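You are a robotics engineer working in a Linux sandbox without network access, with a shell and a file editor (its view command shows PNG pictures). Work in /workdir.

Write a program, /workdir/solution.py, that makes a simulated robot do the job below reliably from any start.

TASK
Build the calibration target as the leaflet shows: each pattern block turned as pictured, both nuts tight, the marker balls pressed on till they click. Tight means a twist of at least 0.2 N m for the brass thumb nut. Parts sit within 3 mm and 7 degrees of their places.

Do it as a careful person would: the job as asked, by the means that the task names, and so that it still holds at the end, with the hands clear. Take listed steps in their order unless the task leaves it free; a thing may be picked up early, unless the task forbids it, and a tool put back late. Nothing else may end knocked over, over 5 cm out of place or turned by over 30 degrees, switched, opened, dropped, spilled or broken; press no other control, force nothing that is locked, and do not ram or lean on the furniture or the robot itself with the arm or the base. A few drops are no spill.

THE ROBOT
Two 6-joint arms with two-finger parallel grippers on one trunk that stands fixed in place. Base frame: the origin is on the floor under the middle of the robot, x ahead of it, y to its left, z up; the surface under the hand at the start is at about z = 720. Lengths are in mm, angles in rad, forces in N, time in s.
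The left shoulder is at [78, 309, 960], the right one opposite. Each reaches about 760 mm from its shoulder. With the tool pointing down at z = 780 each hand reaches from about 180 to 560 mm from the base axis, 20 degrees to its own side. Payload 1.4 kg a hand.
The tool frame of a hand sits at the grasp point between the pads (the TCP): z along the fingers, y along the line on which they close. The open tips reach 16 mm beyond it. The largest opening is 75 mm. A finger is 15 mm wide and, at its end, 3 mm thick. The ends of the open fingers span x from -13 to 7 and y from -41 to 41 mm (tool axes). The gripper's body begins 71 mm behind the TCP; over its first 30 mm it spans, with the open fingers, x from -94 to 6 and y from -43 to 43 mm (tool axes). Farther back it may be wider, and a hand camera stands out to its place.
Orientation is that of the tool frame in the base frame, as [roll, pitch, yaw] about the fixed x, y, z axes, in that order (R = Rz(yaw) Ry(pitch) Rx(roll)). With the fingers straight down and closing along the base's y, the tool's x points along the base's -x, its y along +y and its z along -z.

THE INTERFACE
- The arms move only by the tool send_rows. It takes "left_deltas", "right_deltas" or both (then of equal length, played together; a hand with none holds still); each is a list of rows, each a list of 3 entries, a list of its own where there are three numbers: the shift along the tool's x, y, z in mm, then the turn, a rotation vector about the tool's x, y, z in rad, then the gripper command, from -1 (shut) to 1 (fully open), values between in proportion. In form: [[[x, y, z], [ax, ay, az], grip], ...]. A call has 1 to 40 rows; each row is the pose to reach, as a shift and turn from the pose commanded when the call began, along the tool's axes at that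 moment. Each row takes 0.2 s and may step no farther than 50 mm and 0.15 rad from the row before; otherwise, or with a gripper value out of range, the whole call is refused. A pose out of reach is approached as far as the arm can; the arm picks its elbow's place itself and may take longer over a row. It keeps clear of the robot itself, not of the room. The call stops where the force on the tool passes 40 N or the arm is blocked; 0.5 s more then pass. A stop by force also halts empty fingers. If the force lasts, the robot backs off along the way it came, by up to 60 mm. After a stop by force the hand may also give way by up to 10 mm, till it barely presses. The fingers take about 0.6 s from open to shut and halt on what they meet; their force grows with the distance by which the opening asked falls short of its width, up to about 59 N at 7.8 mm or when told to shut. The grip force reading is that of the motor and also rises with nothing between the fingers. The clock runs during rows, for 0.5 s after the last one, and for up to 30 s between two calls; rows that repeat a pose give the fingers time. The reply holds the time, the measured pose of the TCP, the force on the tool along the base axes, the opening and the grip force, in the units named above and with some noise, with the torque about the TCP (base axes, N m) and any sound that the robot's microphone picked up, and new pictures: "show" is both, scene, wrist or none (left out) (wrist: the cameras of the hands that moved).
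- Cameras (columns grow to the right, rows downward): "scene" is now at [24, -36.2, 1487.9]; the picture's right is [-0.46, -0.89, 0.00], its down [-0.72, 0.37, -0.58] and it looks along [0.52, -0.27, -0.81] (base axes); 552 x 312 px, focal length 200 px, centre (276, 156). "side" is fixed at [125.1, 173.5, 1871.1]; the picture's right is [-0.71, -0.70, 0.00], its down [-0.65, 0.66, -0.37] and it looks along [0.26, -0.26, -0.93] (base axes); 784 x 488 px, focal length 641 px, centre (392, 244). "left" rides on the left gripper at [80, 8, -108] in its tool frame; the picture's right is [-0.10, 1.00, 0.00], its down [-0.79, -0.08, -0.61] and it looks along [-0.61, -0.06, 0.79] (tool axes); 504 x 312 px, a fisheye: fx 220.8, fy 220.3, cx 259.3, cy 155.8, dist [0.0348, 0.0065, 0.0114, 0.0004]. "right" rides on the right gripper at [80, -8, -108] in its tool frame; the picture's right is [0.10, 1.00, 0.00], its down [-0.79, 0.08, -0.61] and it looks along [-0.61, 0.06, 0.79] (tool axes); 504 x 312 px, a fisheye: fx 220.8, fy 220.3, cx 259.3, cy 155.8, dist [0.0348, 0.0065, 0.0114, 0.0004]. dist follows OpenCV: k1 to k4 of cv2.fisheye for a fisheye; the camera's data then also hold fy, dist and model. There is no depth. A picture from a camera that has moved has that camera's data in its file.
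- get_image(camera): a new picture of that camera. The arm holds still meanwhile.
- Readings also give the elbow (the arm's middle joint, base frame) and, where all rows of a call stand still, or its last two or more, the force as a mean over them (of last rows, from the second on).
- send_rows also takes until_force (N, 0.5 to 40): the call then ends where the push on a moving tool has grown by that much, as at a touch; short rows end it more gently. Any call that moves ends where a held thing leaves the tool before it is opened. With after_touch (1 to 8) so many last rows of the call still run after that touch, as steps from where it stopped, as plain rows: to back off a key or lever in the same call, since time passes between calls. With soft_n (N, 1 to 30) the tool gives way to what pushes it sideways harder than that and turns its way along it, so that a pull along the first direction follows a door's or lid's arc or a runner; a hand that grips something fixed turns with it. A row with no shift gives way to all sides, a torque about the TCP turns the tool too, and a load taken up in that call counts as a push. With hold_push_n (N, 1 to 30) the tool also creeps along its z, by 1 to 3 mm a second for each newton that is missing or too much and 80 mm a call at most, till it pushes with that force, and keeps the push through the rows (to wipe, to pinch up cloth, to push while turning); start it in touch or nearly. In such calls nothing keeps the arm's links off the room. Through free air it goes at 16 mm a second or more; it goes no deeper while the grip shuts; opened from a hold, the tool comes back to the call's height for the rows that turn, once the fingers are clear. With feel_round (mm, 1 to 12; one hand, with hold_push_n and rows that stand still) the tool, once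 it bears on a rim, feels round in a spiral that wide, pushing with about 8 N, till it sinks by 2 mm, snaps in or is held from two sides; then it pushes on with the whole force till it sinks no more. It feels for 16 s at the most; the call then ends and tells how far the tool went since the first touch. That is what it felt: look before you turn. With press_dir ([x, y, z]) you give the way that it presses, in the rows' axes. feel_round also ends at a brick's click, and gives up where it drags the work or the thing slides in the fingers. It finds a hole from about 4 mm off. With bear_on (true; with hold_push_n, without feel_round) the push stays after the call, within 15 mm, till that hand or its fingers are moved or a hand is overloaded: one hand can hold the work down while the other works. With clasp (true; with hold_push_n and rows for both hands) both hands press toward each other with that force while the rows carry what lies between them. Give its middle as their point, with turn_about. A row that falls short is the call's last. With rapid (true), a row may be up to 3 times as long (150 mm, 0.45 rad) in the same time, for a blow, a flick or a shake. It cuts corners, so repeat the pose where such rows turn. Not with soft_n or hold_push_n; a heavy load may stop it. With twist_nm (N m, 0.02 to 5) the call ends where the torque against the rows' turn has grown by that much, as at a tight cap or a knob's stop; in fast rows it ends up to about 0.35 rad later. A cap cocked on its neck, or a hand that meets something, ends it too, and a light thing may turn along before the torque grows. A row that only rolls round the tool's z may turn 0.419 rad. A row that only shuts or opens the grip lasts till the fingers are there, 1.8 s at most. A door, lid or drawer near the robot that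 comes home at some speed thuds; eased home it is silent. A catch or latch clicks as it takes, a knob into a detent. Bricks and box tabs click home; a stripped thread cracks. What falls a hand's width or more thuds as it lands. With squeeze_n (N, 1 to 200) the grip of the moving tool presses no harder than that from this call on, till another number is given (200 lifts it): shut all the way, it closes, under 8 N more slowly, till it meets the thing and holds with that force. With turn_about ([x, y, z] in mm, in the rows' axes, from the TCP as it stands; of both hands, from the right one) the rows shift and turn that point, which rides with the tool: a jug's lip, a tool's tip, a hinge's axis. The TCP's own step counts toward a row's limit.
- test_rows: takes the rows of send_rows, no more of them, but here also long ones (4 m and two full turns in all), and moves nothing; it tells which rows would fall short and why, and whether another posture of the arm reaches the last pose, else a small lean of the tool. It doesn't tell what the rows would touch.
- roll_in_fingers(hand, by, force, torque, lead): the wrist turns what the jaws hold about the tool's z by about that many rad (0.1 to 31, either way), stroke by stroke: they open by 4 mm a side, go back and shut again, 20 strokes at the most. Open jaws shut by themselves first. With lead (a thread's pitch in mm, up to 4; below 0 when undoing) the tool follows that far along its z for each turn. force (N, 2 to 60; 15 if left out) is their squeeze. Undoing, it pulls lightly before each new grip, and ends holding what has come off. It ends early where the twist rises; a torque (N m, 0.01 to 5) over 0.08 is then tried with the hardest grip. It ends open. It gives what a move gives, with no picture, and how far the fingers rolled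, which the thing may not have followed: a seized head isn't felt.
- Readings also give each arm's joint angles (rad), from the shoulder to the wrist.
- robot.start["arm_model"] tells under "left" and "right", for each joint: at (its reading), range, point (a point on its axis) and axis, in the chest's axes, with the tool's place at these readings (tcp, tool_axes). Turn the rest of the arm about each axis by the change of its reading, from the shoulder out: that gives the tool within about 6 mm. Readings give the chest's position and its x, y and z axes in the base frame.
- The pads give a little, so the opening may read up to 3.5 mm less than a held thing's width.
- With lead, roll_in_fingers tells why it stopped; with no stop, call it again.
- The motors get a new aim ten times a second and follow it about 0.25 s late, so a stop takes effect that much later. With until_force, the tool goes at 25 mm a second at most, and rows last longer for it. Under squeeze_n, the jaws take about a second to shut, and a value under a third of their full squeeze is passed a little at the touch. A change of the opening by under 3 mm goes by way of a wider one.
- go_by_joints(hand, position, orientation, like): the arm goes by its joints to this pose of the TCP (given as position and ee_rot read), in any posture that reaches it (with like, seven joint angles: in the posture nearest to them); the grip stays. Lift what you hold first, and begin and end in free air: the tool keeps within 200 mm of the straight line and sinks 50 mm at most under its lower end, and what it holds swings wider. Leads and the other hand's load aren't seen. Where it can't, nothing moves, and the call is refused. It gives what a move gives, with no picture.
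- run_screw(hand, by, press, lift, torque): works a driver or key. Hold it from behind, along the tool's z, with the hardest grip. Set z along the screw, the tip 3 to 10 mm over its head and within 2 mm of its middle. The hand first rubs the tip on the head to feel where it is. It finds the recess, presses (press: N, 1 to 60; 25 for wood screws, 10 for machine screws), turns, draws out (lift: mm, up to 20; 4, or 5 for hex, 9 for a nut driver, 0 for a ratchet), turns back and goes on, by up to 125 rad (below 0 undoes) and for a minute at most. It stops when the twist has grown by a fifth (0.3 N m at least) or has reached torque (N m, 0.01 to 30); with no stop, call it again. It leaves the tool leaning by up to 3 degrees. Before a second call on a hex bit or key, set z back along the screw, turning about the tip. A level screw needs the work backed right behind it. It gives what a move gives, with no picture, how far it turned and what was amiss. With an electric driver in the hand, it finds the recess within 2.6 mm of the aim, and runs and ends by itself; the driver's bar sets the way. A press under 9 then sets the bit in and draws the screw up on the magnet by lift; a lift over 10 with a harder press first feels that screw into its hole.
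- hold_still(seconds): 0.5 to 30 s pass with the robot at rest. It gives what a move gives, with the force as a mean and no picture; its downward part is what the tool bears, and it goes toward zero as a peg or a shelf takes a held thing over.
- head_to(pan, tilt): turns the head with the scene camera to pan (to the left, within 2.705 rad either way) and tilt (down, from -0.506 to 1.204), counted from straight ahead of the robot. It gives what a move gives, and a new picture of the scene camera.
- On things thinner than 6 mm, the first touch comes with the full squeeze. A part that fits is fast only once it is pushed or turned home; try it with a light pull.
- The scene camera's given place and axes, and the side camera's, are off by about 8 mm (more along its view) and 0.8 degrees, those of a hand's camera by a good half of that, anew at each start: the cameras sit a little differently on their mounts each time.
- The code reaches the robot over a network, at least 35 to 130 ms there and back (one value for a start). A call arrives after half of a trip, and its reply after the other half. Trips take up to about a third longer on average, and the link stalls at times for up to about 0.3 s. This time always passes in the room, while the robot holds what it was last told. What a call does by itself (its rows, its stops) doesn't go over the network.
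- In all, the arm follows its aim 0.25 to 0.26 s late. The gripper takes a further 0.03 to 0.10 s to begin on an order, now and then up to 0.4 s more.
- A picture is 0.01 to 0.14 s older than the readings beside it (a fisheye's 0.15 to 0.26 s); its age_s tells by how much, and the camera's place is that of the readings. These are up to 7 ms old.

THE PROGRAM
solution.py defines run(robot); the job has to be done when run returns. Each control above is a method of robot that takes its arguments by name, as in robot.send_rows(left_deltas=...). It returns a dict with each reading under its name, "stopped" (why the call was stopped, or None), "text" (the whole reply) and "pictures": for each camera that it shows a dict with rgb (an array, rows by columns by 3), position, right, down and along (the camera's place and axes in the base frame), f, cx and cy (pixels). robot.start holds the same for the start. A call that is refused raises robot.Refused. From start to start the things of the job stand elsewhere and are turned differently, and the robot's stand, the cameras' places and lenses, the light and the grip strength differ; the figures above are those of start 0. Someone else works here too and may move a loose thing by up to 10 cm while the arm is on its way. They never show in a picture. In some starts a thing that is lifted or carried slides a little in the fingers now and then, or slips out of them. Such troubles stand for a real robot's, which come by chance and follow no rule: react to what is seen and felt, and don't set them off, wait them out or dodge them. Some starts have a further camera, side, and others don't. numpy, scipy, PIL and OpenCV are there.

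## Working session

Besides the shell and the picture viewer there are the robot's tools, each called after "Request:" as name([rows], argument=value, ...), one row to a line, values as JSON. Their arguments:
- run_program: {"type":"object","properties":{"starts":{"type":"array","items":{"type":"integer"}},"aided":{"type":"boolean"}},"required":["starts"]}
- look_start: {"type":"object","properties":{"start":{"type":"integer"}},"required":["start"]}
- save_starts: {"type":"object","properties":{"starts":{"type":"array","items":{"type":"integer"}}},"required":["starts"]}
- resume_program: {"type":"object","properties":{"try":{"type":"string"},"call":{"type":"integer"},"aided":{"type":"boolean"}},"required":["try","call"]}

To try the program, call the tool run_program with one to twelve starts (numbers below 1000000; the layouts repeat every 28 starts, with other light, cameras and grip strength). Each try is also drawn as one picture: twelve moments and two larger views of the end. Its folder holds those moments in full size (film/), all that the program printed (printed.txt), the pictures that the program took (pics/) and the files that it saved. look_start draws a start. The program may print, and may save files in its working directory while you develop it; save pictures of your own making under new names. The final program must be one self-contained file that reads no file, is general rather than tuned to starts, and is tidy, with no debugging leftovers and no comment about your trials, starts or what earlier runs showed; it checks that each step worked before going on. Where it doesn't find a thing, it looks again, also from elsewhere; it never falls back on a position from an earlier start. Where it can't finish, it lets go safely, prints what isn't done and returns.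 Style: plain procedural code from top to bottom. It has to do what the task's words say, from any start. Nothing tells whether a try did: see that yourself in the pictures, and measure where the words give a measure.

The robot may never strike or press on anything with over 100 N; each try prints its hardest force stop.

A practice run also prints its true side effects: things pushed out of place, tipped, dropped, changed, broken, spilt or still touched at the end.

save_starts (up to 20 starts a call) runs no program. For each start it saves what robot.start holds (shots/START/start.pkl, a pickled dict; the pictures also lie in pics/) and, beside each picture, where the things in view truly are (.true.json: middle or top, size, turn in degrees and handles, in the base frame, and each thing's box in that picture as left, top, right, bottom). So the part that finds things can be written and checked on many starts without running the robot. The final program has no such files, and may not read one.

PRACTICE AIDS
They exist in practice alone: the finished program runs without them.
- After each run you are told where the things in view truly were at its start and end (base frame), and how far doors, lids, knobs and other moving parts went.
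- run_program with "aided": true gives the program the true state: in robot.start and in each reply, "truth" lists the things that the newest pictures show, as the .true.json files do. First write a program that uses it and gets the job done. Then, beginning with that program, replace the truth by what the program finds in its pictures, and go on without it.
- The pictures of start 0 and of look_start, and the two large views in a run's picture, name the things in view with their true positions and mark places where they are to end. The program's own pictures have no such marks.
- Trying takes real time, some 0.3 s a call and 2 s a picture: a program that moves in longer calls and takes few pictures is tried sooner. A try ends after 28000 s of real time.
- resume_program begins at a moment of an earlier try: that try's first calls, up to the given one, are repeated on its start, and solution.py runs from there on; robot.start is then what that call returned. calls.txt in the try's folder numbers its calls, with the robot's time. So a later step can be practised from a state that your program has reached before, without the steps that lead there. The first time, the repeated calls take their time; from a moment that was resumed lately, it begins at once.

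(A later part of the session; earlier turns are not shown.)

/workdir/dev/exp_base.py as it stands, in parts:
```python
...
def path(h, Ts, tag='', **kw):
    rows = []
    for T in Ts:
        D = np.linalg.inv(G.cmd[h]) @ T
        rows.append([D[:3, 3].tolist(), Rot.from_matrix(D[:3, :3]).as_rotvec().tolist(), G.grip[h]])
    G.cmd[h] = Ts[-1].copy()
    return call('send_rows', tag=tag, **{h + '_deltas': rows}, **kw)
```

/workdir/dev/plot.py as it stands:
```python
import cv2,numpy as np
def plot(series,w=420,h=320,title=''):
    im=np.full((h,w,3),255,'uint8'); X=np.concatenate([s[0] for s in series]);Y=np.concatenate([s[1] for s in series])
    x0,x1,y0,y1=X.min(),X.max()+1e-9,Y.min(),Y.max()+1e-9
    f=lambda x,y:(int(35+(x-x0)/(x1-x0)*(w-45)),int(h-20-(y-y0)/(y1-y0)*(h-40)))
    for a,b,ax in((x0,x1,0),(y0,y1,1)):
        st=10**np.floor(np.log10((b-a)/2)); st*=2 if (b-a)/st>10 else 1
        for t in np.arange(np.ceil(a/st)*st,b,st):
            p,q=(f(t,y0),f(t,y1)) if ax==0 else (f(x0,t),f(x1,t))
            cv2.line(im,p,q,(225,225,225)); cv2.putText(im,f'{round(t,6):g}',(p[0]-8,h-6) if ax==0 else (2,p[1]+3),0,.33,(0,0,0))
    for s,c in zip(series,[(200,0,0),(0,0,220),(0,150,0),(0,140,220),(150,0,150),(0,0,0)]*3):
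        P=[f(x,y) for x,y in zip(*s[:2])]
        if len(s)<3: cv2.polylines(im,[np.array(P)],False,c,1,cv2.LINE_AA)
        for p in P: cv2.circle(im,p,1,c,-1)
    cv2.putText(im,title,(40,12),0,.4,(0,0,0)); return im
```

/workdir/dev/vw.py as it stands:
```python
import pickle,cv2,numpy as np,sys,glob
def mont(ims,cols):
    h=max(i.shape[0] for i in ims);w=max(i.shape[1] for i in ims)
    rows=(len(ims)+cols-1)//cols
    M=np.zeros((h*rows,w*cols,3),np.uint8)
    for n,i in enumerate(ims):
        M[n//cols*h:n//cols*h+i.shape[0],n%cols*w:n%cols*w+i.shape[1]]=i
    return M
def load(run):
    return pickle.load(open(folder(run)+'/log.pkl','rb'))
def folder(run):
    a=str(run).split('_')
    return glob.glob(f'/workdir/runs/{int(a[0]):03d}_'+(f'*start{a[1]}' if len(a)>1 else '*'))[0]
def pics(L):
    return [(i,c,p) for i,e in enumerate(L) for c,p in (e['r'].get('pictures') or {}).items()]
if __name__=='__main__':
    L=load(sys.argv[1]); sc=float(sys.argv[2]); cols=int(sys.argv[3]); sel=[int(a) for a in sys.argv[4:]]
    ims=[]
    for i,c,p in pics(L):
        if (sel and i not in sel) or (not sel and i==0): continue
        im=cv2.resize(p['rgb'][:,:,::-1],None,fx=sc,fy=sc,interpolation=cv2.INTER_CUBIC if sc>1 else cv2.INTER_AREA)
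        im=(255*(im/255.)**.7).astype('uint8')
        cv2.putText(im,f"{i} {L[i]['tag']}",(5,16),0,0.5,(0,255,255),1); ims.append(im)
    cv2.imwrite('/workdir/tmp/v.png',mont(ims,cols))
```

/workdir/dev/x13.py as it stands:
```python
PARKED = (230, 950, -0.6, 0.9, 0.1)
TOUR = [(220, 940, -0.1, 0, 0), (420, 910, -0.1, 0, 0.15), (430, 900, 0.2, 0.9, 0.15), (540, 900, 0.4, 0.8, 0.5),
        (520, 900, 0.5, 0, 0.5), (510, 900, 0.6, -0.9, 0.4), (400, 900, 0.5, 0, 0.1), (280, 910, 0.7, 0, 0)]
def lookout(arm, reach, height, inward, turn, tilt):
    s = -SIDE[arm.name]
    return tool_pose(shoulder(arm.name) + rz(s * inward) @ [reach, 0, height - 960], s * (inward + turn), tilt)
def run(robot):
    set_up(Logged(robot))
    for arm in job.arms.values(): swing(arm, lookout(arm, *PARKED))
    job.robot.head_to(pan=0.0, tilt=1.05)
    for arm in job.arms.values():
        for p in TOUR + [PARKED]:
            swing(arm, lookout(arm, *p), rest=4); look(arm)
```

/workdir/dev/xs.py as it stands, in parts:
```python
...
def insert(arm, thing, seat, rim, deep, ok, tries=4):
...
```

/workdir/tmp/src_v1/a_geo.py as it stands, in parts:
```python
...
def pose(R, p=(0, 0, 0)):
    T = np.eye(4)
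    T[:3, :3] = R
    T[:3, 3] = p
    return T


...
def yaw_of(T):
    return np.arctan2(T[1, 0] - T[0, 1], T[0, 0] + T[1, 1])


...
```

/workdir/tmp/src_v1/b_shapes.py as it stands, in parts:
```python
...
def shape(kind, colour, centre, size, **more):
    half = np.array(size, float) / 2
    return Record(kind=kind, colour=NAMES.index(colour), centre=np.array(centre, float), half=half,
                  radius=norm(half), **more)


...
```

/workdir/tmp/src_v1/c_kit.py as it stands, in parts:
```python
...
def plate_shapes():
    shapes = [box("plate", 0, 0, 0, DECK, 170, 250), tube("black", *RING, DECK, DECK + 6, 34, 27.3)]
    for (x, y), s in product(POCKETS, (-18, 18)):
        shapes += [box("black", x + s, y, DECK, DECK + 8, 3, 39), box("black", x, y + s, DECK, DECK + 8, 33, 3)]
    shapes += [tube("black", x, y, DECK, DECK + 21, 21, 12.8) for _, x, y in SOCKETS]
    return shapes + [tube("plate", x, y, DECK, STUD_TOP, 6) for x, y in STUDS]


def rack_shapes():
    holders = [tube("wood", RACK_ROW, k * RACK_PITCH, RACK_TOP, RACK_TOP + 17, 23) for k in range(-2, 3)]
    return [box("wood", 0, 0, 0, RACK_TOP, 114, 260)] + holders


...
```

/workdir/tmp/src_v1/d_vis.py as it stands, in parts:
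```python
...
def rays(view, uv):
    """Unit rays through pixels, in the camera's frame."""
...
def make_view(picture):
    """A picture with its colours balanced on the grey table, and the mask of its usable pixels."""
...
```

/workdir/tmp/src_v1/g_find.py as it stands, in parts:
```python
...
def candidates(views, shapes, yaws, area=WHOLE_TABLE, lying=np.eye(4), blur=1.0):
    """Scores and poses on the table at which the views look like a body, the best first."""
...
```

Request:
run_program(starts=[1,2,6,7,9,11,13,14,17,19,21,23])

```text
start 1: the program ran to its end; ended at 68 s after 39 calls; force stops 0; side effects: none; picture: runs/023_start1/film.png
truly, at the start (base frame, mm): green pattern block middle [396.0, -400.0, 732.0], turned 96.0 degrees; white pattern block middle [384.0, 83.0, 732.0], turned -109.0 degrees; orange pattern block middle [559.0, -202.0, 732.0], turned 65.0 degrees; purple pattern block middle [360.0, 17.0, 732.0], turned -13.0 degrees; yellow pattern block middle [378.0, -80.0, 732.0], turned 101.0 degrees; striped scale bar middle [291.0, -199.0, 727.0], turned -94.0 degrees; round bubble level middle [559.0, -320.0, 729.0], turned -122.0 degrees; blue marker post middle [490.0, 319.0, 773.0], turned 16.0 degrees; red marker post middle [460.0, 421.0, 761.0], turned 16.0 degrees; black marker post middle [520.0, 217.0, 786.0], turned 16.0 degrees; red marker post middle [475.0, 370.0, 761.0], turned 16.0 degrees; blue marker post middle [505.0, 268.0, 773.0], turned 16.0 degrees; brass thumb nut middle [507.0, -255.0, 728.0], turned -74.0 degrees; brass thumb nut middle [477.0, -201.0, 728.0], turned -43.0 degrees; marker ball middle [399.0, 403.0, 744.0], turned 16.0 degrees; marker ball middle [414.0, 352.0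, 744.0], turned 16.0 degrees
truly, at the end (base frame, mm): green pattern block middle [396.0, -400.0, 732.0], turned 96.0 degrees; white pattern block middle [384.0, 83.0, 732.0], turned -109.0 degrees; orange pattern block middle [559.0, -202.0, 732.0], turned 65.0 degrees; purple pattern block middle [360.0, 17.0, 732.0], turned -13.0 degrees; yellow pattern block middle [378.0, -80.0, 732.0], turned 101.0 degrees; striped scale bar middle [291.0, -199.0, 727.0], turned -94.0 degrees; round bubble level middle [559.0, -320.0, 729.0], turned -122.0 degrees; blue marker post middle [490.0, 319.0, 773.0], turned 16.0 degrees; red marker post middle [460.0, 421.0, 761.0], turned 16.0 degrees; black marker post middle [520.0, 217.0, 786.0], turned 16.0 degrees; red marker post middle [475.0, 370.0, 761.0], turned 16.0 degrees; blue marker post middle [505.0, 268.0, 773.0], turned 16.0 degrees; brass thumb nut middle [507.0, -255.0, 728.0], turned -74.0 degrees; brass thumb nut middle [477.0, -201.0, 728.0], turned -43.0 degrees; marker ball middle [399.0, 403.0, 744.0], turned 16.0 degrees; marker ball middle [414.0, 352.0, 744.0], turned 16.0 degrees

start 2: the program ran to its end; ended at 68 s after 39 calls; force stops 0; side effects: none; picture: runs/023_start2/film.png
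truly, at the start (base frame, mm): green pattern block middle [647.0, -115.0, 732.0], turned 152.0 degrees; white pattern block middle [394.0, -336.0, 732.0], turned -59.0 degrees; orange pattern block middle [406.0, -103.0, 732.0], turned -64.0 degrees; purple pattern block middle [394.0, 190.0, 732.0], turned 160.0 degrees; yellow pattern block middle [440.0, -217.0, 732.0], turned -58.0 degrees; striped scale bar middle [393.0, 36.0, 727.0], turned -96.0 degrees; round bubble level middle [329.0, -224.0, 729.0], turned -160.0 degrees; blue marker post middle [426.0, 377.0, 773.0], turned 2.0 degrees; red marker post middle [422.0, 483.0, 761.0], turned 2.0 degrees; black marker post middle [429.0, 271.0, 786.0], turned 2.0 degrees; red marker post middle [424.0, 430.0, 761.0], turned 2.0 degrees; blue marker post middle [428.0, 324.0, 773.0], turned 2.0 degrees; brass thumb nut middle [299.0, -132.0, 728.0], turned -110.0 degrees; brass thumb nut middle [277.0, 12.0, 728.0], turned -134.0 degrees; marker ball middle [358.0, 481.0, 744.0], turned 2.0 degrees; marker ball middle [360.0, 428.0, 744.0], turned 2.0 degrees
truly, at the end (base frame, mm): green pattern block middle [647.0, -115.0, 732.0], turned 152.0 degrees; white pattern block middle [394.0, -336.0, 732.0], turned -59.0 degrees; orange pattern block middle [406.0, -103.0, 732.0], turned -64.0 degrees; purple pattern block middle [394.0, 190.0, 732.0], turned 160.0 degrees; yellow pattern block middle [440.0, -217.0, 732.0], turned -58.0 degrees; striped scale bar middle [393.0, 36.0, 727.0], turned -96.0 degrees; round bubble level middle [329.0, -224.0, 729.0], turned -160.0 degrees; blue marker post middle [426.0, 377.0, 773.0], turned 2.0 degrees; red marker post middle [422.0, 483.0, 761.0], turned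 2.0 degrees; black marker post middle [429.0, 271.0, 786.0], turned 2.0 degrees; red marker post middle [424.0, 430.0, 761.0], turned 2.0 degrees; blue marker post middle [428.0, 324.0, 773.0], turned 2.0 degrees; brass thumb nut middle [299.0, -132.0, 728.0], turned -110.0 degrees; brass thumb nut middle [277.0, 12.0, 728.0], turned -134.0 degrees; marker ball middle [358.0, 481.0, 744.0], turned 2.0 degrees; marker ball middle [360.0, 428.0, 744.0], turned 2.0 degrees

start 6: the program ran to its end; ended at 67 s after 39 calls; force stops 0; side effects: none; picture: runs/023_start6/film.png
truly, at the start (base frame, mm): green pattern block middle [648.0, -279.0, 732.0], turned 52.0 degrees; white pattern block middle [500.0, -214.0, 732.0], turned 88.0 degrees; orange pattern block middle [412.0, -270.0, 732.0], turned 31.0 degrees; purple pattern block middle [514.0, -99.0, 732.0], turned -8.0 degrees; yellow pattern block middle [504.0, -397.0, 732.0], turned -67.0 degrees; striped scale bar middle [436.0, -16.0, 727.0], turned 17.0 degrees; round bubble level middle [674.0, -346.0, 729.0], turned 135.0 degrees; blue marker post middle [583.0, 231.0, 773.0], turned -4.0 degrees; red marker post middle [591.0, 337.0, 761.0], turned -4.0 degrees; black marker post middle [576.0, 126.0, 786.0], turned -4.0 degrees; red marker post middle [587.0, 284.0, 761.0], turned -4.0 degrees; blue marker post middle [580.0, 179.0, 773.0], turned -4.0 degrees; brass thumb nut middle [544.0, -262.0, 728.0], turned 110.0 degrees; brass thumb nut middle [334.0, -268.0, 728.0], turned 159.0 degrees; marker ball middle [527.0, 342.0, 744.0], turned -4.0 degrees; marker ball middle [523.0, 289.0, 744.0], turned -4.0 degrees
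truly, at the end (base frame, mm): green pattern block middle [648.0, -279.0, 732.0], turned 52.0 degrees; white pattern block middle [500.0, -214.0, 732.0], turned 88.0 degrees; orange pattern block middle [412.0, -270.0, 732.0], turned 31.0 degrees; purple pattern block middle [514.0, -99.0, 732.0], turned -8.0 degrees; yellow pattern block middle [504.0, -397.0, 732.0], turned -67.0 degrees; striped scale bar middle [436.0, -16.0, 727.0], turned 17.0 degrees; round bubble level middle [674.0, -346.0, 729.0], turned 135.0 degrees; blue marker post middle [583.0, 231.0, 773.0], turned -4.0 degrees; red marker post middle [591.0, 337.0, 761.0], turned -4.0 degrees; black marker post middle [576.0, 126.0, 786.0], turned -4.0 degrees; red marker post middle [587.0, 284.0, 761.0], turned -4.0 degrees; blue marker post middle [580.0, 179.0, 773.0], turned -4.0 degrees; brass thumb nut middle [544.0, -262.0, 728.0], turned 110.0 degrees; brass thumb nut middle [334.0, -268.0, 728.0], turned 159.0 degrees; marker ball middle [527.0, 342.0, 744.0], turned -4.0 degrees; marker ball middle [523.0, 289.0, 744.0], turned -4.0 degrees

start 7: the program ran to its end; ended at 67 s after 39 calls; force stops 0; side effects: none; picture: runs/023_start7/film.png
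truly, at the start (base frame, mm): green pattern block middle [380.0, -69.0, 732.0], turned 7.0 degrees; white pattern block middle [338.0, -249.0, 732.0], turned 117.0 degrees; orange pattern block middle [425.0, -378.0, 732.0], turned 129.0 degrees; purple pattern block middle [341.0, -315.0, 732.0], turned 132.0 degrees; yellow pattern block middle [588.0, -452.0, 732.0], turned 81.0 degrees; striped scale bar middle [618.0, 165.0, 727.0], turned -97.0 degrees; round bubble level middle [445.0, -322.0, 729.0], turned -89.0 degrees; blue marker post middle [502.0, 225.0, 773.0], turned 5.0 degrees; red marker post middle [492.0, 331.0, 761.0], turned 5.0 degrees; black marker post middle [512.0, 120.0, 786.0], turned 5.0 degrees; red marker post middle [497.0, 278.0, 761.0], turned 5.0 degrees; blue marker post middle [507.0, 172.0, 773.0], turned 5.0 degrees; brass thumb nut middle [494.0, -323.0, 728.0], turned -156.0 degrees; brass thumb nut middle [579.0, -348.0, 728.0], turned -22.0 degrees; marker ball middle [429.0, 325.0, 744.0], turned 5.0 degrees; marker ball middle [434.0, 272.0, 744.0], turned 5.0 degrees
truly, at the end (base frame, mm): green pattern block middle [380.0, -69.0, 732.0], turned 7.0 degrees; white pattern block middle [338.0, -249.0, 732.0], turned 117.0 degrees; orange pattern block middle [425.0, -378.0, 732.0], turned 129.0 degrees; purple pattern block middle [341.0, -315.0, 732.0], turned 132.0 degrees; yellow pattern block middle [588.0, -452.0, 732.0], turned 81.0 degrees; striped scale bar middle [618.0, 165.0, 727.0], turned -97.0 degrees; round bubble level middle [445.0, -322.0, 729.0], turned -89.0 degrees; blue marker post middle [502.0, 225.0, 773.0], turned 5.0 degrees; red marker post middle [492.0, 331.0, 761.0], turned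 5.0 degrees; black marker post middle [512.0, 120.0, 786.0], turned 5.0 degrees; red marker post middle [497.0, 278.0, 761.0], turned 5.0 degrees; blue marker post middle [507.0, 172.0, 773.0], turned 5.0 degrees; brass thumb nut middle [494.0, -323.0, 728.0], turned -156.0 degrees; brass thumb nut middle [579.0, -348.0, 728.0], turned -22.0 degrees; marker ball middle [429.0, 325.0, 744.0], turned 5.0 degrees; marker ball middle [434.0, 272.0, 744.0], turned 5.0 degrees

start 9: the program ran to its end; ended at 66 s after 39 calls; force stops 0; side effects: none; picture: runs/023_start9/film.png
truly, at the start (base frame, mm): green pattern block middle [513.0, 142.0, 732.0], turned -149.0 degrees; white pattern block middle [652.0, -305.0, 732.0], turned 74.0 degrees; orange pattern block middle [730.0, -266.0, 732.0], turned 62.0 degrees; purple pattern block middle [463.0, 8.0, 732.0], turned 69.0 degrees; yellow pattern block middle [505.0, -203.0, 732.0], turned -8.0 degrees; striped scale bar middle [325.0, -191.0, 727.0], turned -60.0 degrees; round bubble level middle [728.0, -168.0, 729.0], turned -25.0 degrees; blue marker post middle [499.0, 340.0, 773.0], turned 23.0 degrees; red marker post middle [457.0, 437.0, 761.0], turned 23.0 degrees; black marker post middle [542.0, 242.0, 786.0], turned 23.0 degrees; red marker post middle [478.0, 388.0, 761.0], turned 23.0 degrees; blue marker post middle [520.0, 291.0, 773.0], turned 23.0 degrees; brass thumb nut middle [594.0, -170.0, 728.0], turned -154.0 degrees; brass thumb nut middle [780.0, -367.0, 728.0], turned -169.0 degrees; marker ball middle [398.0, 411.0, 744.0], turned 23.0 degrees; marker ball middle [420.0, 363.0, 744.0], turned 23.0 degrees
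truly, at the end (base frame, mm): green pattern block middle [513.0, 142.0, 732.0], turned -149.0 degrees; white pattern block middle [652.0, -305.0, 732.0], turned 74.0 degrees; orange pattern block middle [730.0, -266.0, 732.0], turned 62.0 degrees; purple pattern block middle [463.0, 8.0, 732.0], turned 69.0 degrees; yellow pattern block middle [505.0, -203.0, 732.0], turned -8.0 degrees; striped scale bar middle [325.0, -191.0, 727.0], turned -60.0 degrees; round bubble level middle [728.0, -168.0, 729.0], turned -25.0 degrees; blue marker post middle [499.0, 340.0, 773.0], turned 23.0 degrees; red marker post middle [457.0, 437.0, 761.0], turned 23.0 degrees; black marker post middle [542.0, 242.0, 786.0], turned 23.0 degrees; red marker post middle [478.0, 388.0, 761.0], turned 23.0 degrees; blue marker post middle [520.0, 291.0, 773.0], turned 23.0 degrees; brass thumb nut middle [594.0, -170.0, 728.0], turned -154.0 degrees; brass thumb nut middle [780.0, -367.0, 728.0], turned -169.0 degrees; marker ball middle [398.0, 411.0, 744.0], turned 23.0 degrees; marker ball middle [420.0, 363.0, 744.0], turned 23.0 degrees

start 11: the program ran to its end; ended at 67 s after 39 calls; force stops 0; side effects: none; picture: runs/023_start11/film.png
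truly, at the start (base frame, mm): green pattern block middle [338.0, -123.0, 732.0], turned -112.0 degrees; white pattern block middle [507.0, -364.0, 732.0], turned 132.0 degrees; orange pattern block middle [357.0, -353.0, 732.0], turned 41.0 degrees; purple pattern block middle [446.0, -353.0, 732.0], turned -75.0 degrees; yellow pattern block middle [602.0, -313.0, 732.0], turned -143.0 degrees; striped scale bar middle [452.0, -62.0, 727.0], turned -95.0 degrees; round bubble level middle [401.0, -164.0, 729.0], turned 88.0 degrees; blue marker post middle [447.0, 283.0, 773.0], turned 16.0 degrees; red marker post middle [418.0, 385.0, 761.0], turned 16.0 degrees; black marker post middle [475.0, 181.0, 786.0], turned 16.0 degrees; red marker post middle [432.0, 334.0, 761.0], turned 16.0 degrees; blue marker post middle [461.0, 232.0, 773.0], turned 16.0 degrees; brass thumb nut middle [540.0, -288.0, 728.0], turned 103.0 degrees; brass thumb nut middle [456.0, -277.0, 728.0], turned -22.0 degrees; marker ball middle [357.0, 368.0, 744.0], turned 16.0 degrees; marker ball middle [371.0, 317.0, 744.0], turned 16.0 degrees
truly, at the end (base frame, mm): green pattern block middle [338.0, -123.0, 732.0], turned -112.0 degrees; white pattern block middle [507.0, -364.0, 732.0], turned 132.0 degrees; orange pattern block middle [357.0, -353.0, 732.0], turned 41.0 degrees; purple pattern block middle [446.0, -353.0, 732.0], turned -75.0 degrees; yellow pattern block middle [602.0, -313.0, 732.0], turned -143.0 degrees; striped scale bar middle [452.0, -62.0, 727.0], turned -95.0 degrees; round bubble level middle [401.0, -164.0, 729.0], turned 88.0 degrees; blue marker post middle [447.0, 283.0, 773.0], turned 16.0 degrees; red marker post middle [418.0, 385.0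, 761.0], turned 16.0 degrees; black marker post middle [475.0, 181.0, 786.0], turned 16.0 degrees; red marker post middle [432.0, 334.0, 761.0], turned 16.0 degrees; blue marker post middle [461.0, 232.0, 773.0], turned 16.0 degrees; brass thumb nut middle [540.0, -288.0, 728.0], turned 103.0 degrees; brass thumb nut middle [456.0, -277.0, 728.0], turned -22.0 degrees; marker ball middle [357.0, 368.0, 744.0], turned 16.0 degrees; marker ball middle [371.0, 317.0, 744.0], turned 16.0 degrees

start 13: the program ran to its end; ended at 69 s after 39 calls; force stops 0; side effects: none; picture: runs/023_start13/film.png
truly, at the start (base frame, mm): green pattern block middle [496.0, -134.0, 732.0], turned -32.0 degrees; white pattern block middle [586.0, -255.0, 732.0], turned 178.0 degrees; orange pattern block middle [450.0, -227.0, 732.0], turned 101.0 degrees; purple pattern block middle [472.0, -45.0, 732.0], turned -100.0 degrees; yellow pattern block middle [577.0, -125.0, 732.0], turned 1.0 degrees; striped scale bar middle [391.0, 91.0, 727.0], turned -150.0 degrees; round bubble level middle [525.0, -200.0, 729.0], turned 115.0 degrees; blue marker post middle [504.0, 299.0, 773.0], turned -2.0 degrees; red marker post middle [509.0, 405.0, 761.0], turned -2.0 degrees; black marker post middle [500.0, 193.0, 786.0], turned -2.0 degrees; red marker post middle [507.0, 352.0, 761.0], turned -2.0 degrees; blue marker post middle [502.0, 246.0, 773.0], turned -2.0 degrees; brass thumb nut middle [396.0, -194.0, 728.0], turned 124.0 degrees; brass thumb nut middle [634.0, -179.0, 728.0], turned -50.0 degrees; marker ball middle [445.0, 407.0, 744.0], turned -2.0 degrees; marker ball middle [443.0, 354.0, 744.0], turned -2.0 degrees
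truly, at the end (base frame, mm): green pattern block middle [496.0, -134.0, 732.0], turned -32.0 degrees; white pattern block middle [586.0, -255.0, 732.0], turned 178.0 degrees; orange pattern block middle [450.0, -227.0, 732.0], turned 101.0 degrees; purple pattern block middle [472.0, -45.0, 732.0], turned -100.0 degrees; yellow pattern block middle [577.0, -125.0, 732.0], turned 1.0 degrees; striped scale bar middle [391.0, 91.0, 727.0], turned -150.0 degrees; round bubble level middle [525.0, -200.0, 729.0], turned 115.0 degrees; blue marker post middle [504.0, 299.0, 773.0], turned -2.0 degrees; red marker post middle [509.0, 405.0, 761.0], turned -2.0 degrees; black marker post middle [500.0, 193.0, 786.0], turned -2.0 degrees; red marker post middle [507.0, 352.0, 761.0], turned -2.0 degrees; blue marker post middle [502.0, 246.0, 773.0], turned -2.0 degrees; brass thumb nut middle [396.0, -194.0, 728.0], turned 124.0 degrees; brass thumb nut middle [634.0, -179.0, 728.0], turned -50.0 degrees; marker ball middle [445.0, 407.0, 744.0], turned -2.0 degrees; marker ball middle [443.0, 354.0, 744.0], turned -2.0 degrees

start 14: the program ran to its end; ended at 70 s after 39 calls; force stops 0; side effects: none; picture: runs/023_start14/film.png
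truly, at the start (base frame, mm): green pattern block middle [315.0, -360.0, 732.0], turned 127.0 degrees; white pattern block middle [434.0, -318.0, 732.0], turned -172.0 degrees; orange pattern block middle [262.0, -480.0, 732.0], turned -21.0 degrees; purple pattern block middle [597.0, -330.0, 732.0], turned -143.0 degrees; yellow pattern block middle [486.0, -376.0, 732.0], turned 86.0 degrees; striped scale bar middle [324.0, -140.0, 727.0], turned -41.0 degrees; round bubble level middle [307.0, -266.0, 729.0], turned 135.0 degrees; blue marker post middle [571.0, 131.0, 773.0], turned -18.0 degrees; red marker post middle [605.0, 232.0, 761.0], turned -18.0 degrees; black marker post middle [538.0, 30.0, 786.0], turned -18.0 degrees; red marker post middle [588.0, 181.0, 761.0], turned -18.0 degrees; blue marker post middle [555.0, 81.0, 773.0], turned -18.0 degrees; brass thumb nut middle [254.0, -399.0, 728.0], turned -15.0 degrees; brass thumb nut middle [568.0, -397.0, 728.0], turned 174.0 degrees; marker ball middle [544.0, 252.0, 744.0], turned -18.0 degrees; marker ball middle [527.0, 201.0, 744.0], turned -18.0 degrees
truly, at the end (base frame, mm): green pattern block middle [315.0, -360.0, 732.0], turned 127.0 degrees; white pattern block middle [434.0, -318.0, 732.0], turned -172.0 degrees; orange pattern block middle [262.0, -480.0, 732.0], turned -21.0 degrees; purple pattern block middle [597.0, -330.0, 732.0], turned -143.0 degrees; yellow pattern block middle [486.0, -376.0, 732.0], turned 86.0 degrees; striped scale bar middle [324.0, -140.0, 727.0], turned -41.0 degrees; round bubble level middle [307.0, -266.0, 729.0], turned 135.0 degrees; blue marker post middle [571.0, 131.0, 773.0], turned -18.0 degrees; red marker post middle [605.0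, 232.0, 761.0], turned -18.0 degrees; black marker post middle [538.0, 30.0, 786.0], turned -18.0 degrees; red marker post middle [588.0, 181.0, 761.0], turned -18.0 degrees; blue marker post middle [555.0, 81.0, 773.0], turned -18.0 degrees; brass thumb nut middle [254.0, -399.0, 728.0], turned -15.0 degrees; brass thumb nut middle [568.0, -397.0, 728.0], turned 174.0 degrees; marker ball middle [544.0, 252.0, 744.0], turned -18.0 degrees; marker ball middle [527.0, 201.0, 744.0], turned -18.0 degrees

start 17: the program ran to its end; ended at 68 s after 39 calls; force stops 0; side effects: none; picture: runs/023_start17/film.png
truly, at the start (base frame, mm): green pattern block middle [461.0, -144.0, 732.0], turned -45.0 degrees; white pattern block middle [369.0, -79.0, 732.0], turned 139.0 degrees; orange pattern block middle [477.0, -325.0, 732.0], turned -148.0 degrees; purple pattern block middle [321.0, -194.0, 732.0], turned -31.0 degrees; yellow pattern block middle [675.0, -379.0, 732.0], turned -153.0 degrees; striped scale bar middle [614.0, 243.0, 727.0], turned 66.0 degrees; round bubble level middle [554.0, -350.0, 729.0], turned -5.0 degrees; blue marker post middle [476.0, 245.0, 773.0], turned 19.0 degrees; red marker post middle [441.0, 344.0, 761.0], turned 19.0 degrees; black marker post middle [512.0, 145.0, 786.0], turned 19.0 degrees; red marker post middle [459.0, 295.0, 761.0], turned 19.0 degrees; blue marker post middle [494.0, 195.0, 773.0], turned 19.0 degrees; brass thumb nut middle [461.0, -258.0, 728.0], turned -9.0 degrees; brass thumb nut middle [641.0, -228.0, 728.0], turned -164.0 degrees; marker ball middle [381.0, 323.0, 744.0], turned 19.0 degrees; marker ball middle [398.0, 273.0, 744.0], turned 19.0 degrees
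truly, at the end (base frame, mm): green pattern block middle [461.0, -144.0, 732.0], turned -45.0 degrees; white pattern block middle [369.0, -79.0, 732.0], turned 139.0 degrees; orange pattern block middle [477.0, -325.0, 732.0], turned -148.0 degrees; purple pattern block middle [321.0, -194.0, 732.0], turned -31.0 degrees; yellow pattern block middle [675.0, -379.0, 732.0], turned -153.0 degrees; striped scale bar middle [614.0, 243.0, 727.0], turned 66.0 degrees; round bubble level middle [554.0, -350.0, 729.0], turned -5.0 degrees; blue marker post middle [476.0, 245.0, 773.0], turned 19.0 degrees; red marker post middle [441.0, 344.0, 761.0], turned 19.0 degrees; black marker post middle [512.0, 145.0, 786.0], turned 19.0 degrees; red marker post middle [459.0, 295.0, 761.0], turned 19.0 degrees; blue marker post middle [494.0, 195.0, 773.0], turned 19.0 degrees; brass thumb nut middle [461.0, -258.0, 728.0], turned -9.0 degrees; brass thumb nut middle [641.0, -228.0, 728.0], turned -164.0 degrees; marker ball middle [381.0, 323.0, 744.0], turned 19.0 degrees; marker ball middle [398.0, 273.0, 744.0], turned 19.0 degrees

start 19: the program ran to its end; ended at 65 s after 39 calls; force stops 0; side effects: none; picture: runs/023_start19/film.png
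truly, at the start (base frame, mm): green pattern block middle [490.0, -243.0, 732.0], turned -55.0 degrees; white pattern block middle [497.0, -478.0, 732.0], turned 116.0 degrees; orange pattern block middle [479.0, -344.0, 732.0], turned 108.0 degrees; purple pattern block middle [606.0, -355.0, 732.0], turned 73.0 degrees; yellow pattern block middle [404.0, -351.0, 732.0], turned 166.0 degrees; striped scale bar middle [416.0, 50.0, 727.0], turned -5.0 degrees; round bubble level middle [408.0, -92.0, 729.0], turned 33.0 degrees; blue marker post middle [504.0, 225.0, 773.0], turned -19.0 degrees; red marker post middle [539.0, 325.0, 761.0], turned -19.0 degrees; black marker post middle [469.0, 125.0, 786.0], turned -19.0 degrees; red marker post middle [521.0, 275.0, 761.0], turned -19.0 degrees; blue marker post middle [487.0, 175.0, 773.0], turned -19.0 degrees; brass thumb nut middle [733.0, -443.0, 728.0], turned -118.0 degrees; brass thumb nut middle [716.0, -320.0, 728.0], turned -89.0 degrees; marker ball middle [478.0, 346.0, 744.0], turned -19.0 degrees; marker ball middle [461.0, 296.0, 744.0], turned -19.0 degrees
truly, at the end (base frame, mm): green pattern block middle [490.0, -243.0, 732.0], turned -55.0 degrees; white pattern block middle [497.0, -478.0, 732.0], turned 116.0 degrees; orange pattern block middle [479.0, -344.0, 732.0], turned 108.0 degrees; purple pattern block middle [606.0, -355.0, 732.0], turned 73.0 degrees; yellow pattern block middle [404.0, -351.0, 732.0], turned 166.0 degrees; striped scale bar middle [416.0, 50.0, 727.0], turned -5.0 degrees; round bubble level middle [408.0, -92.0, 729.0], turned 33.0 degrees; blue marker post middle [504.0, 225.0, 773.0], turned -19.0 degrees; red marker post middle [539.0, 325.0,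 761.0], turned -19.0 degrees; black marker post middle [469.0, 125.0, 786.0], turned -19.0 degrees; red marker post middle [521.0, 275.0, 761.0], turned -19.0 degrees; blue marker post middle [487.0, 175.0, 773.0], turned -19.0 degrees; brass thumb nut middle [733.0, -443.0, 728.0], turned -118.0 degrees; brass thumb nut middle [716.0, -320.0, 728.0], turned -89.0 degrees; marker ball middle [478.0, 346.0, 744.0], turned -19.0 degrees; marker ball middle [461.0, 296.0, 744.0], turned -19.0 degrees

start 21: the program ran to its end; ended at 68 s after 39 calls; force stops 0; side effects: bag stand is still touched; picture: runs/023_start21/film.png
truly, at the start (base frame, mm): green pattern block middle [451.0, -160.0, 732.0], turned 84.0 degrees; white pattern block middle [392.0, -106.0, 732.0], turned 74.0 degrees; orange pattern block middle [421.0, -220.0, 732.0], turned -26.0 degrees; purple pattern block middle [445.0, -482.0, 732.0], turned 73.0 degrees; yellow pattern block middle [549.0, -352.0, 732.0], turned -61.0 degrees; striped scale bar middle [311.0, -337.0, 727.0], turned -156.0 degrees; round bubble level middle [585.0, -462.0, 729.0], turned -168.0 degrees; blue marker post middle [463.0, 152.0, 773.0], turned 10.0 degrees; red marker post middle [445.0, 256.0, 761.0], turned 10.0 degrees; black marker post middle [481.0, 47.0, 786.0], turned 10.0 degrees; red marker post middle [454.0, 204.0, 761.0], turned 10.0 degrees; blue marker post middle [472.0, 99.0, 773.0], turned 10.0 degrees; brass thumb nut middle [616.0, -352.0, 728.0], turned 75.0 degrees; brass thumb nut middle [379.0, -516.0, 728.0], turned -177.0 degrees; marker ball middle [382.0, 245.0, 744.0], turned 10.0 degrees; marker ball middle [391.0, 193.0, 744.0], turned 10.0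 degrees
truly, at the end (base frame, mm): green pattern block middle [451.0, -160.0, 732.0], turned 84.0 degrees; white pattern block middle [392.0, -106.0, 732.0], turned 74.0 degrees; orange pattern block middle [421.0, -220.0, 732.0], turned -26.0 degrees; purple pattern block middle [445.0, -482.0, 732.0], turned 73.0 degrees; yellow pattern block middle [549.0, -352.0, 732.0], turned -61.0 degrees; striped scale bar middle [311.0, -337.0, 727.0], turned -156.0 degrees; round bubble level middle [585.0, -462.0, 729.0], turned -168.0 degrees; blue marker post middle [463.0, 152.0, 773.0], turned 10.0 degrees; red marker post middle [445.0, 256.0, 761.0], turned 10.0 degrees; black marker post middle [481.0, 47.0, 786.0], turned 10.0 degrees; red marker post middle [454.0, 204.0, 761.0], turned 10.0 degrees; blue marker post middle [472.0, 99.0, 773.0], turned 10.0 degrees; brass thumb nut middle [616.0, -352.0, 728.0], turned 75.0 degrees; brass thumb nut middle [379.0, -516.0, 728.0], turned -177.0 degrees; marker ball middle [382.0, 245.0, 744.0], turned 10.0 degrees; marker ball middle [391.0, 193.0, 744.0], turned 10.0 degrees

start 23: the program ran to its end; ended at 69 s after 39 calls; force stops 0; side effects: none; picture: runs/023_start23/film.png
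truly, at the start (base frame, mm): green pattern block middle [620.0, -353.0, 732.0], turned 10.0 degrees; white pattern block middle [718.0, -166.0, 732.0], turned 51.0 degrees; orange pattern block middle [736.0, -250.0, 732.0], turned -84.0 degrees; purple pattern block middle [460.0, 11.0, 732.0], turned 124.0 degrees; yellow pattern block middle [454.0, -208.0, 732.0], turned -22.0 degrees; striped scale bar middle [399.0, -121.0, 727.0], turned 162.0 degrees; round bubble level middle [548.0, -170.0, 729.0], turned -26.0 degrees; blue marker post middle [457.0, 305.0, 773.0], turned 11.0 degrees; red marker post middle [438.0, 410.0, 761.0], turned 11.0 degrees; black marker post middle [476.0, 201.0, 786.0], turned 11.0 degrees; red marker post middle [447.0, 358.0, 761.0], turned 11.0 degrees; blue marker post middle [467.0, 253.0, 773.0], turned 11.0 degrees; brass thumb nut middle [608.0, -302.0, 728.0], turned -118.0 degrees; brass thumb nut middle [551.0, -275.0, 728.0], turned 178.0 degrees; marker ball middle [375.0, 398.0, 744.0], turned 11.0 degrees; marker ball middle [384.0, 346.0, 744.0], turned 11.0 degrees
truly, at the end (base frame, mm): green pattern block middle [620.0, -353.0, 732.0], turned 10.0 degrees; white pattern block middle [718.0, -166.0, 732.0], turned 51.0 degrees; orange pattern block middle [736.0, -250.0, 732.0], turned -84.0 degrees; purple pattern block middle [460.0, 11.0, 732.0], turned 124.0 degrees; yellow pattern block middle [454.0, -208.0, 732.0], turned -22.0 degrees; striped scale bar middle [399.0, -121.0, 727.0], turned 162.0 degrees; round bubble level middle [548.0, -170.0, 729.0], turned -26.0 degrees; blue marker post middle [457.0, 305.0, 773.0], turned 11.0 degrees; red marker post middle [438.0, 410.0, 761.0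], turned 11.0 degrees; black marker post middle [476.0, 201.0, 786.0], turned 11.0 degrees; red marker post middle [447.0, 358.0, 761.0], turned 11.0 degrees; blue marker post middle [467.0, 253.0, 773.0], turned 11.0 degrees; brass thumb nut middle [608.0, -302.0, 728.0], turned -118.0 degrees; brass thumb nut middle [551.0, -275.0, 728.0], turned 178.0 degrees; marker ball middle [375.0, 398.0, 744.0], turned 11.0 degrees; marker ball middle [384.0, 346.0, 744.0], turned 11.0 degrees
```

View /workdir/runs/023_start21/film.png

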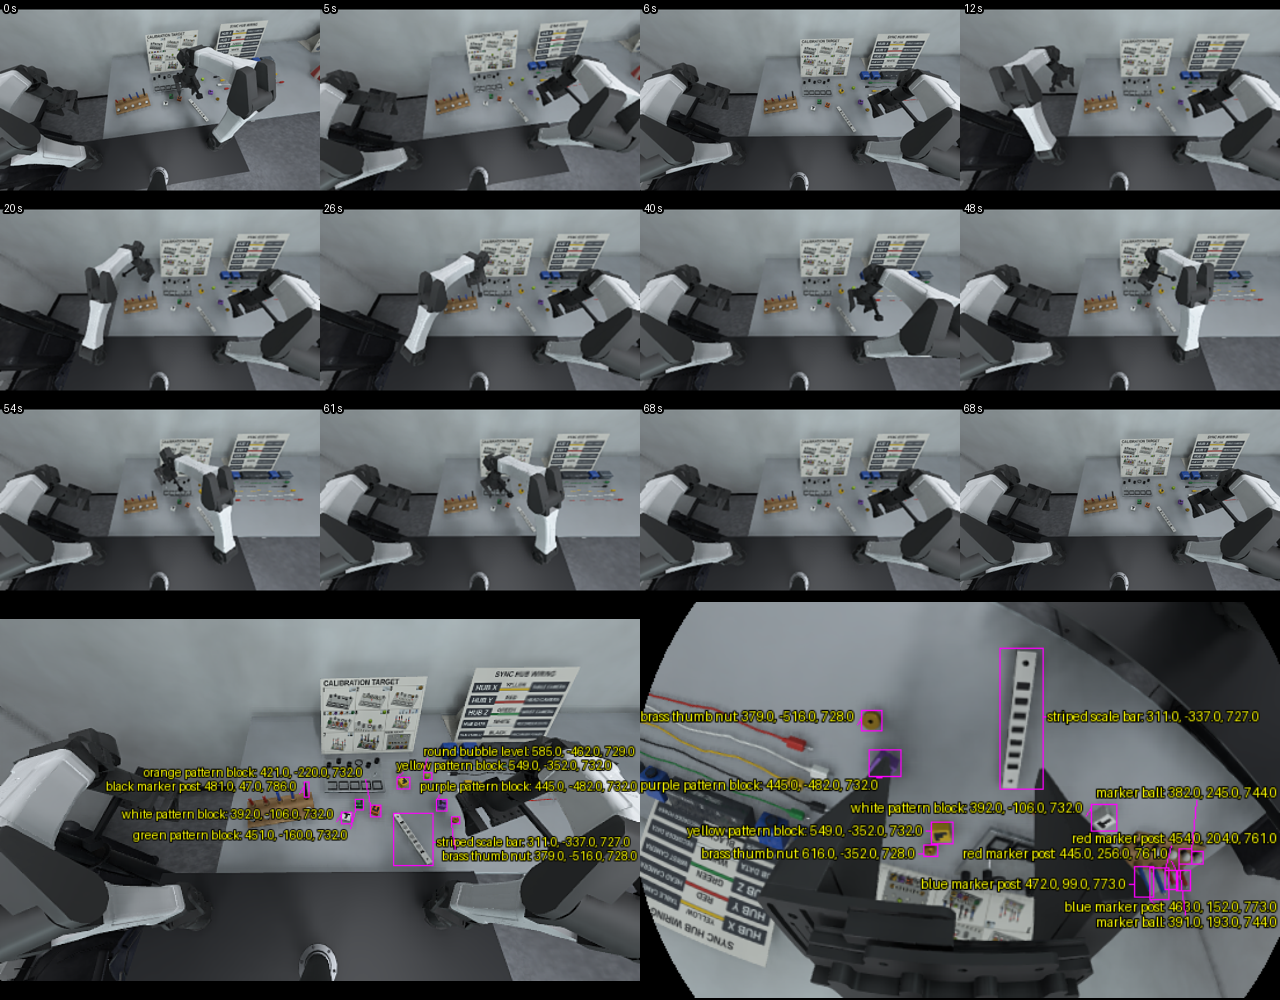

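```bash
cd /workdir; ls runs/023_start21/film runs/023_start21/pics | tr '\n' ' '; cat runs/023*/dbg.txt; python3 - <<'E'
import sys,cv2,glob; sys.path.insert(0,'dev')
from vw import *
f=sorted(glob.glob('runs/023_start21/film/*.png')); p=sorted(glob.glob('runs/023_start21/pics/*.png'))
ims=[cv2.imread(f[5]),cv2.imread('runs/023_start21/pics/000_side.png'),cv2.imread('runs/023_start21/pics/000_left.png'),cv2.imread(p[5])]
ims=[(255*(cv2.resize(i,None,fx=780/i.shape[1],fy=780/i.shape[1])/255.)**.5).astype('uint8') for i in ims]
cv2.imwrite('tmp/v.png',mont(ims,2))
E
```

```text
runs/023_start21/film: 00_0s.png 01_5s.png 02_6s.png 03_12s.png 04_20s.png 05_26s.png 06_40s.png 07_48s.png 08_54s.png 09_61s.png 10_68s.png 11_68s.png  runs/023_start21/pics: 000_left.json 000_left.png 000_right.json 000_right.png 000_scene.json 000_scene.png 000_side.json 000_side.png 004_scene.json 004_scene.png 006_left.json 006_left.png 009_left.json 009_left.png 011_left.json 011_left.png 014_left.json 014_left.png 016_left.json 016_left.png 019_left.json 019_left.png 021_left.json 021_left.png 024_left.json 024_left.png 026_left.json 026_left.png 029_right.json 029_right.png 031_right.json 031_right.png 034_right.json 034_right.png 036_right.json 036_right.png 039_right.json 039_right.png 041_right.json 041_right.png 044_right.json 044_right.png 046_right.json 046_right.png 049_right.json 049_right.png cat: 'runs/023*/dbg.txt': No such file or directory
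```

View /workdir/tmp/v.png

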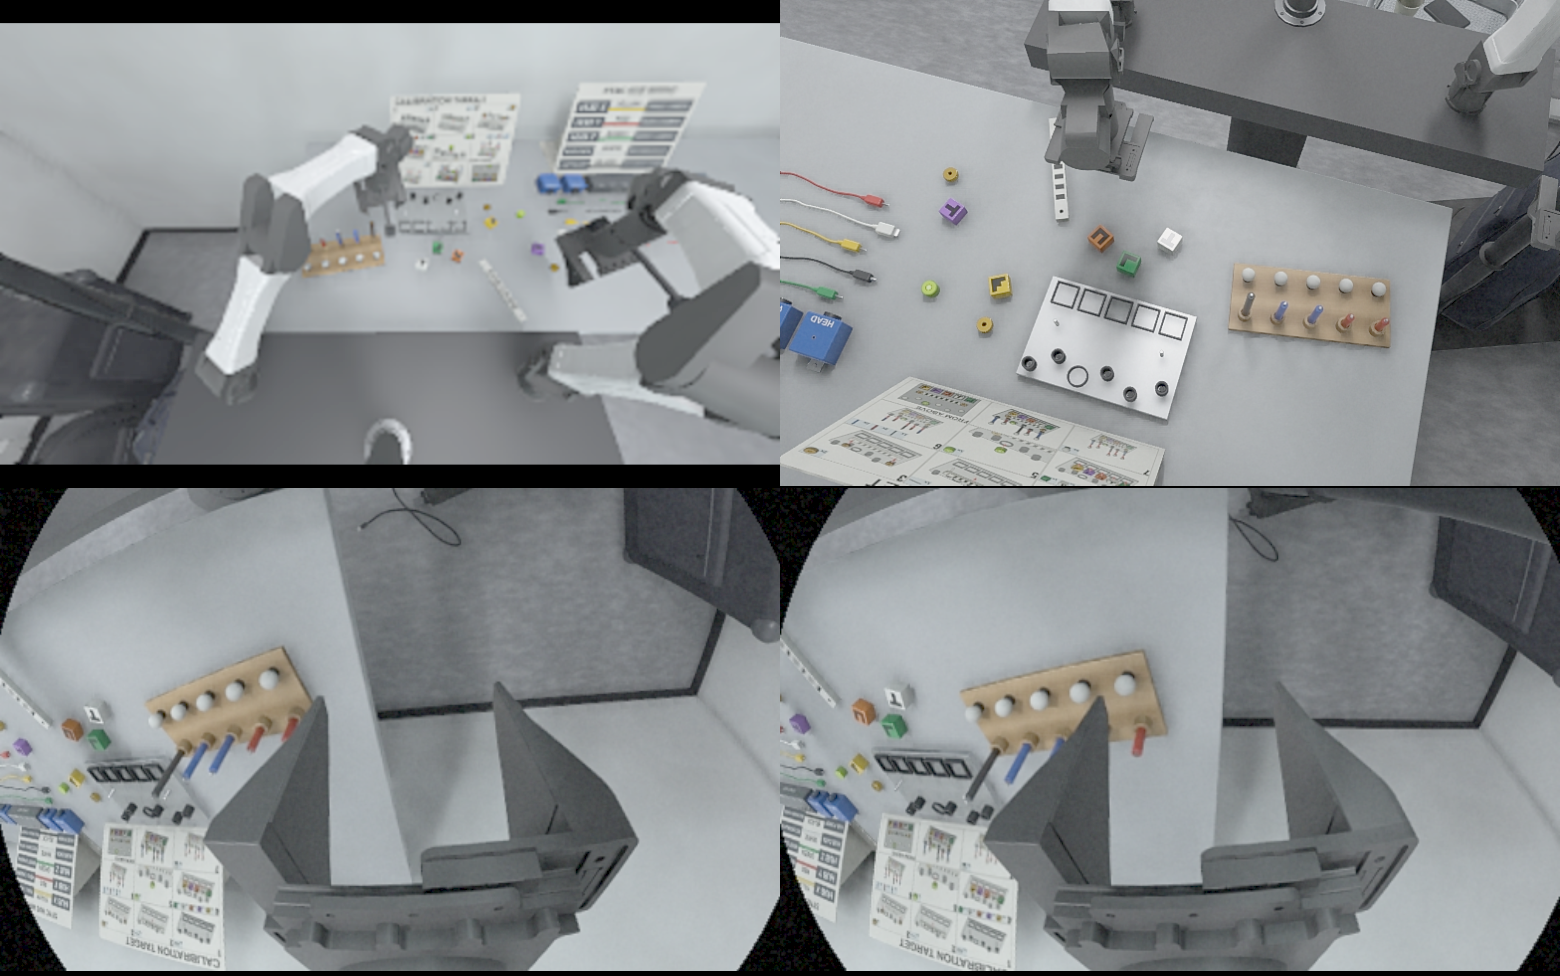

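```bash
cd /workdir
cat > dev/vw.py <<'E'
import pickle,cv2,numpy as np,sys,glob
def mont(ims,cols):
    h=max(i.shape[0] for i in ims);w=max(i.shape[1] for i in ims)
    rows=(len(ims)+cols-1)//cols
    M=np.zeros((h*rows,w*cols,3),np.uint8)
    for n,i in enumerate(ims):
        M[n//cols*h:n//cols*h+i.shape[0],n%cols*w:n%cols*w+i.shape[1]]=i
    return M
class Pic(dict):
    def __missing__(s,k):
        if k=='rgb': return cv2.imread(s['file'])[:,:,::-1].copy()
        raise KeyError(k)
def load(run):
    d=folder(run); f=open(d+'/log.pkl','rb'); L=[]
    while True:
        try: e=pickle.load(f)
        except Exception: break
        if isinstance(e,list): return e
        L.append(e)
    for c in ('left','right','scene','side'):
        es=[e for e in L if c in e['r'].get('pictures',{})]
        fs=sorted(glob.glob(f'{d}/pics/*_{c}.png'),key=lambda n:int(n.split('/')[-1].split('_')[0]))
        for e,n in zip(es,fs[max(0,len(fs)-len(es)):]): e['r']['pictures'][c]=Pic(e['r']['pictures'][c],file=n)
    return L
def folder(run):
    a=str(run).split('_')
    return glob.glob(f'/workdir/runs/{int(a[0]):03d}_'+(f'*start{a[1]}' if len(a)>1 else '*'))[0]
def pics(L):
    return [(i,c,p) for i,e in enumerate(L) for c,p in (e['r'].get('pictures') or {}).items()]
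E
cat > tmp/a.py <<'E'
exec(open('dev/lib.py').read())
import time
lay=pickle.load(open('tmp/layouts.pkl','rb'))
L=load('23_21'); v=make_view(L[0]['r']['pictures']['side'])
def at(v,uv,z): d=v.pose[:3,:3]@rays(v,np.array(uv,float)); return v.pose[:3,3]+d*(z-v.pose[2,3])/d[2]
print(at(v,(247,39),893),at(v,(780,165),893),at(v,(675,209),720), at(v,(251,59),853))
for s in [1, 2, 6, 7, 9, 11, 13, 14, 17, 19, 21, 23]:
    L=load(f'23_{s}'); e=[e for e in L if e['name']=='head_to'][0]; v=make_view(e['r']['pictures']['scene']); v.unhidden=v.free
    t=time.time(); c=candidates([v],plate_shapes(),np.radians(np.arange(-20,21,5)))
    k=candidates([v],rack_shapes(),np.radians(np.arange(-90,90,5)))
    print(s,lay[s][0][:2,3],[(round(float(a),2),T[:2,3],round(np.degrees(yaw_of(T)))) for a,T in c[:2]],'|',lay[s][1][:2,3].round(),round(np.degrees(yaw_of(lay[s][1]))),[(round(float(a),2),T[:2,3],round(np.degrees(yaw_of(T)))) for a,T in k[:2]],round(time.time()-t,1))
L=load('23_9')
cv2.imwrite('tmp/v.png',mont([cv2.resize(p['rgb'][:,:,::-1],None,fx=.75,fy=.75,interpolation=cv2.INTER_AREA) for i,c,p in pics(L) if i>0 and c!='scene'][:8]+[cv2.resize(p['rgb'][:,:,::-1],None,fx=.75,fy=.75,interpolation=cv2.INTER_AREA) for i,c,p in pics(L) if i>0 and c=='right'][:8],4))
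E
python3 tmp/a.py | sed 's/array//g; s/  */ /g'
```

```text
[ 179.66 -412.75 893. ] [162.91 443.38 893. ] [181.58 355.52 720. ] [ 188.56 -410.52 853. ]
1 [538. 16.] [(0.24, ([538., 16.]), 0), (0.1, ([538., -68.]), 0)] | [459. 310.] 16 [(0.45, ([458., 322.]), 15), (0.27, ([478., 252.]), 15)] 0.9
2 [562. 78.] [(0.25, ([564., 76.]), 0), (0.1, ([564., 122.]), 0)] | [394. 376.] 2 [(0.4, ([414., 400.]), 0), (0.31, ([412., 432.]), 0)] 0.9
6 [620. -88.] [(0.2, ([616., -86.]), 0), (0.09, ([ 616., -176.]), 0)] | [552. 234.] -4 [(0.46, ([526., 236.]), -5), (0.28, ([520., 168.]), -5)] 0.9
7 [526. -98.] [(0.28, ([ 528., -104.]), 0), (0.12, ([ 528., -196.]), 0)] | [470. 223.] 5 [(0.46, ([456., 220.]), 5), (0.35, ([454., 246.]), 5)] 1.0
9 [638. 20.] [(0.25, ([642., 20.]), 0), (0.1, ([642., 66.]), 0)] | [470. 326.] 24 [(0.41, ([468., 348.]), 25), (0.25, ([498., 282.]), 25)] 0.9
11 [590. -40.] [(0.24, ([590., -40.]), 0), (0.1, ([ 596., -126.]), 5)] | [416. 274.] 16 [(0.48, ([412., 278.]), 15), (0.29, ([432., 206.]), 15)] 0.8
13 [638. 40.] [(0.22, ([640., 34.]), 0), (0.09, ([640., -56.]), 0)] | [473. 300.] -2 [(0.46, ([474., 280.]), -5), (0.24, ([480., 368.]), -5)] 0.9
14 [ 538. -138.] [(0.31, ([ 534., -144.]), 0), (0.13, ([ 534., -236.]), 0)] | [541. 141.] -18 [(0.43, ([534., 148.]), -20), (0.33, ([544., 178.]), -20)] 0.8
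17 [578. -44.] [(0.28, ([576., -46.]), 0), (0.11, ([ 578., -136.]), 0)] | [446. 234.] 20 [(0.48, ([432., 236.]), 20), (0.28, ([458., 164.]), 20)] 0.8
19 [ 620. -102.] [(0.23, ([ 620., -106.]), 0), (0.11, ([ 620., -196.]), 0)] | [474. 236.] -19 [(0.49, ([458., 226.]), -20), (0.26, ([488., 310.]), -20)] 0.7
21 [ 592. -142.] [(0.22, ([ 574., -142.]), 0), (0.09, ([ 576., -232.]), 0)] | [431. 146.] 10 [(0.51, ([412., 150.]), 10), (0.3, ([426., 76.]), 10)] 1.0
23 [632. -4.] [(0.23, ([634., -6.]), 0), (0.1, ([634., -96.]), 0)] | [425. 300.] 10 [(0.48, ([420., 290.]), 10), (0.29, ([432., 220.]), 10)] 0.9
```

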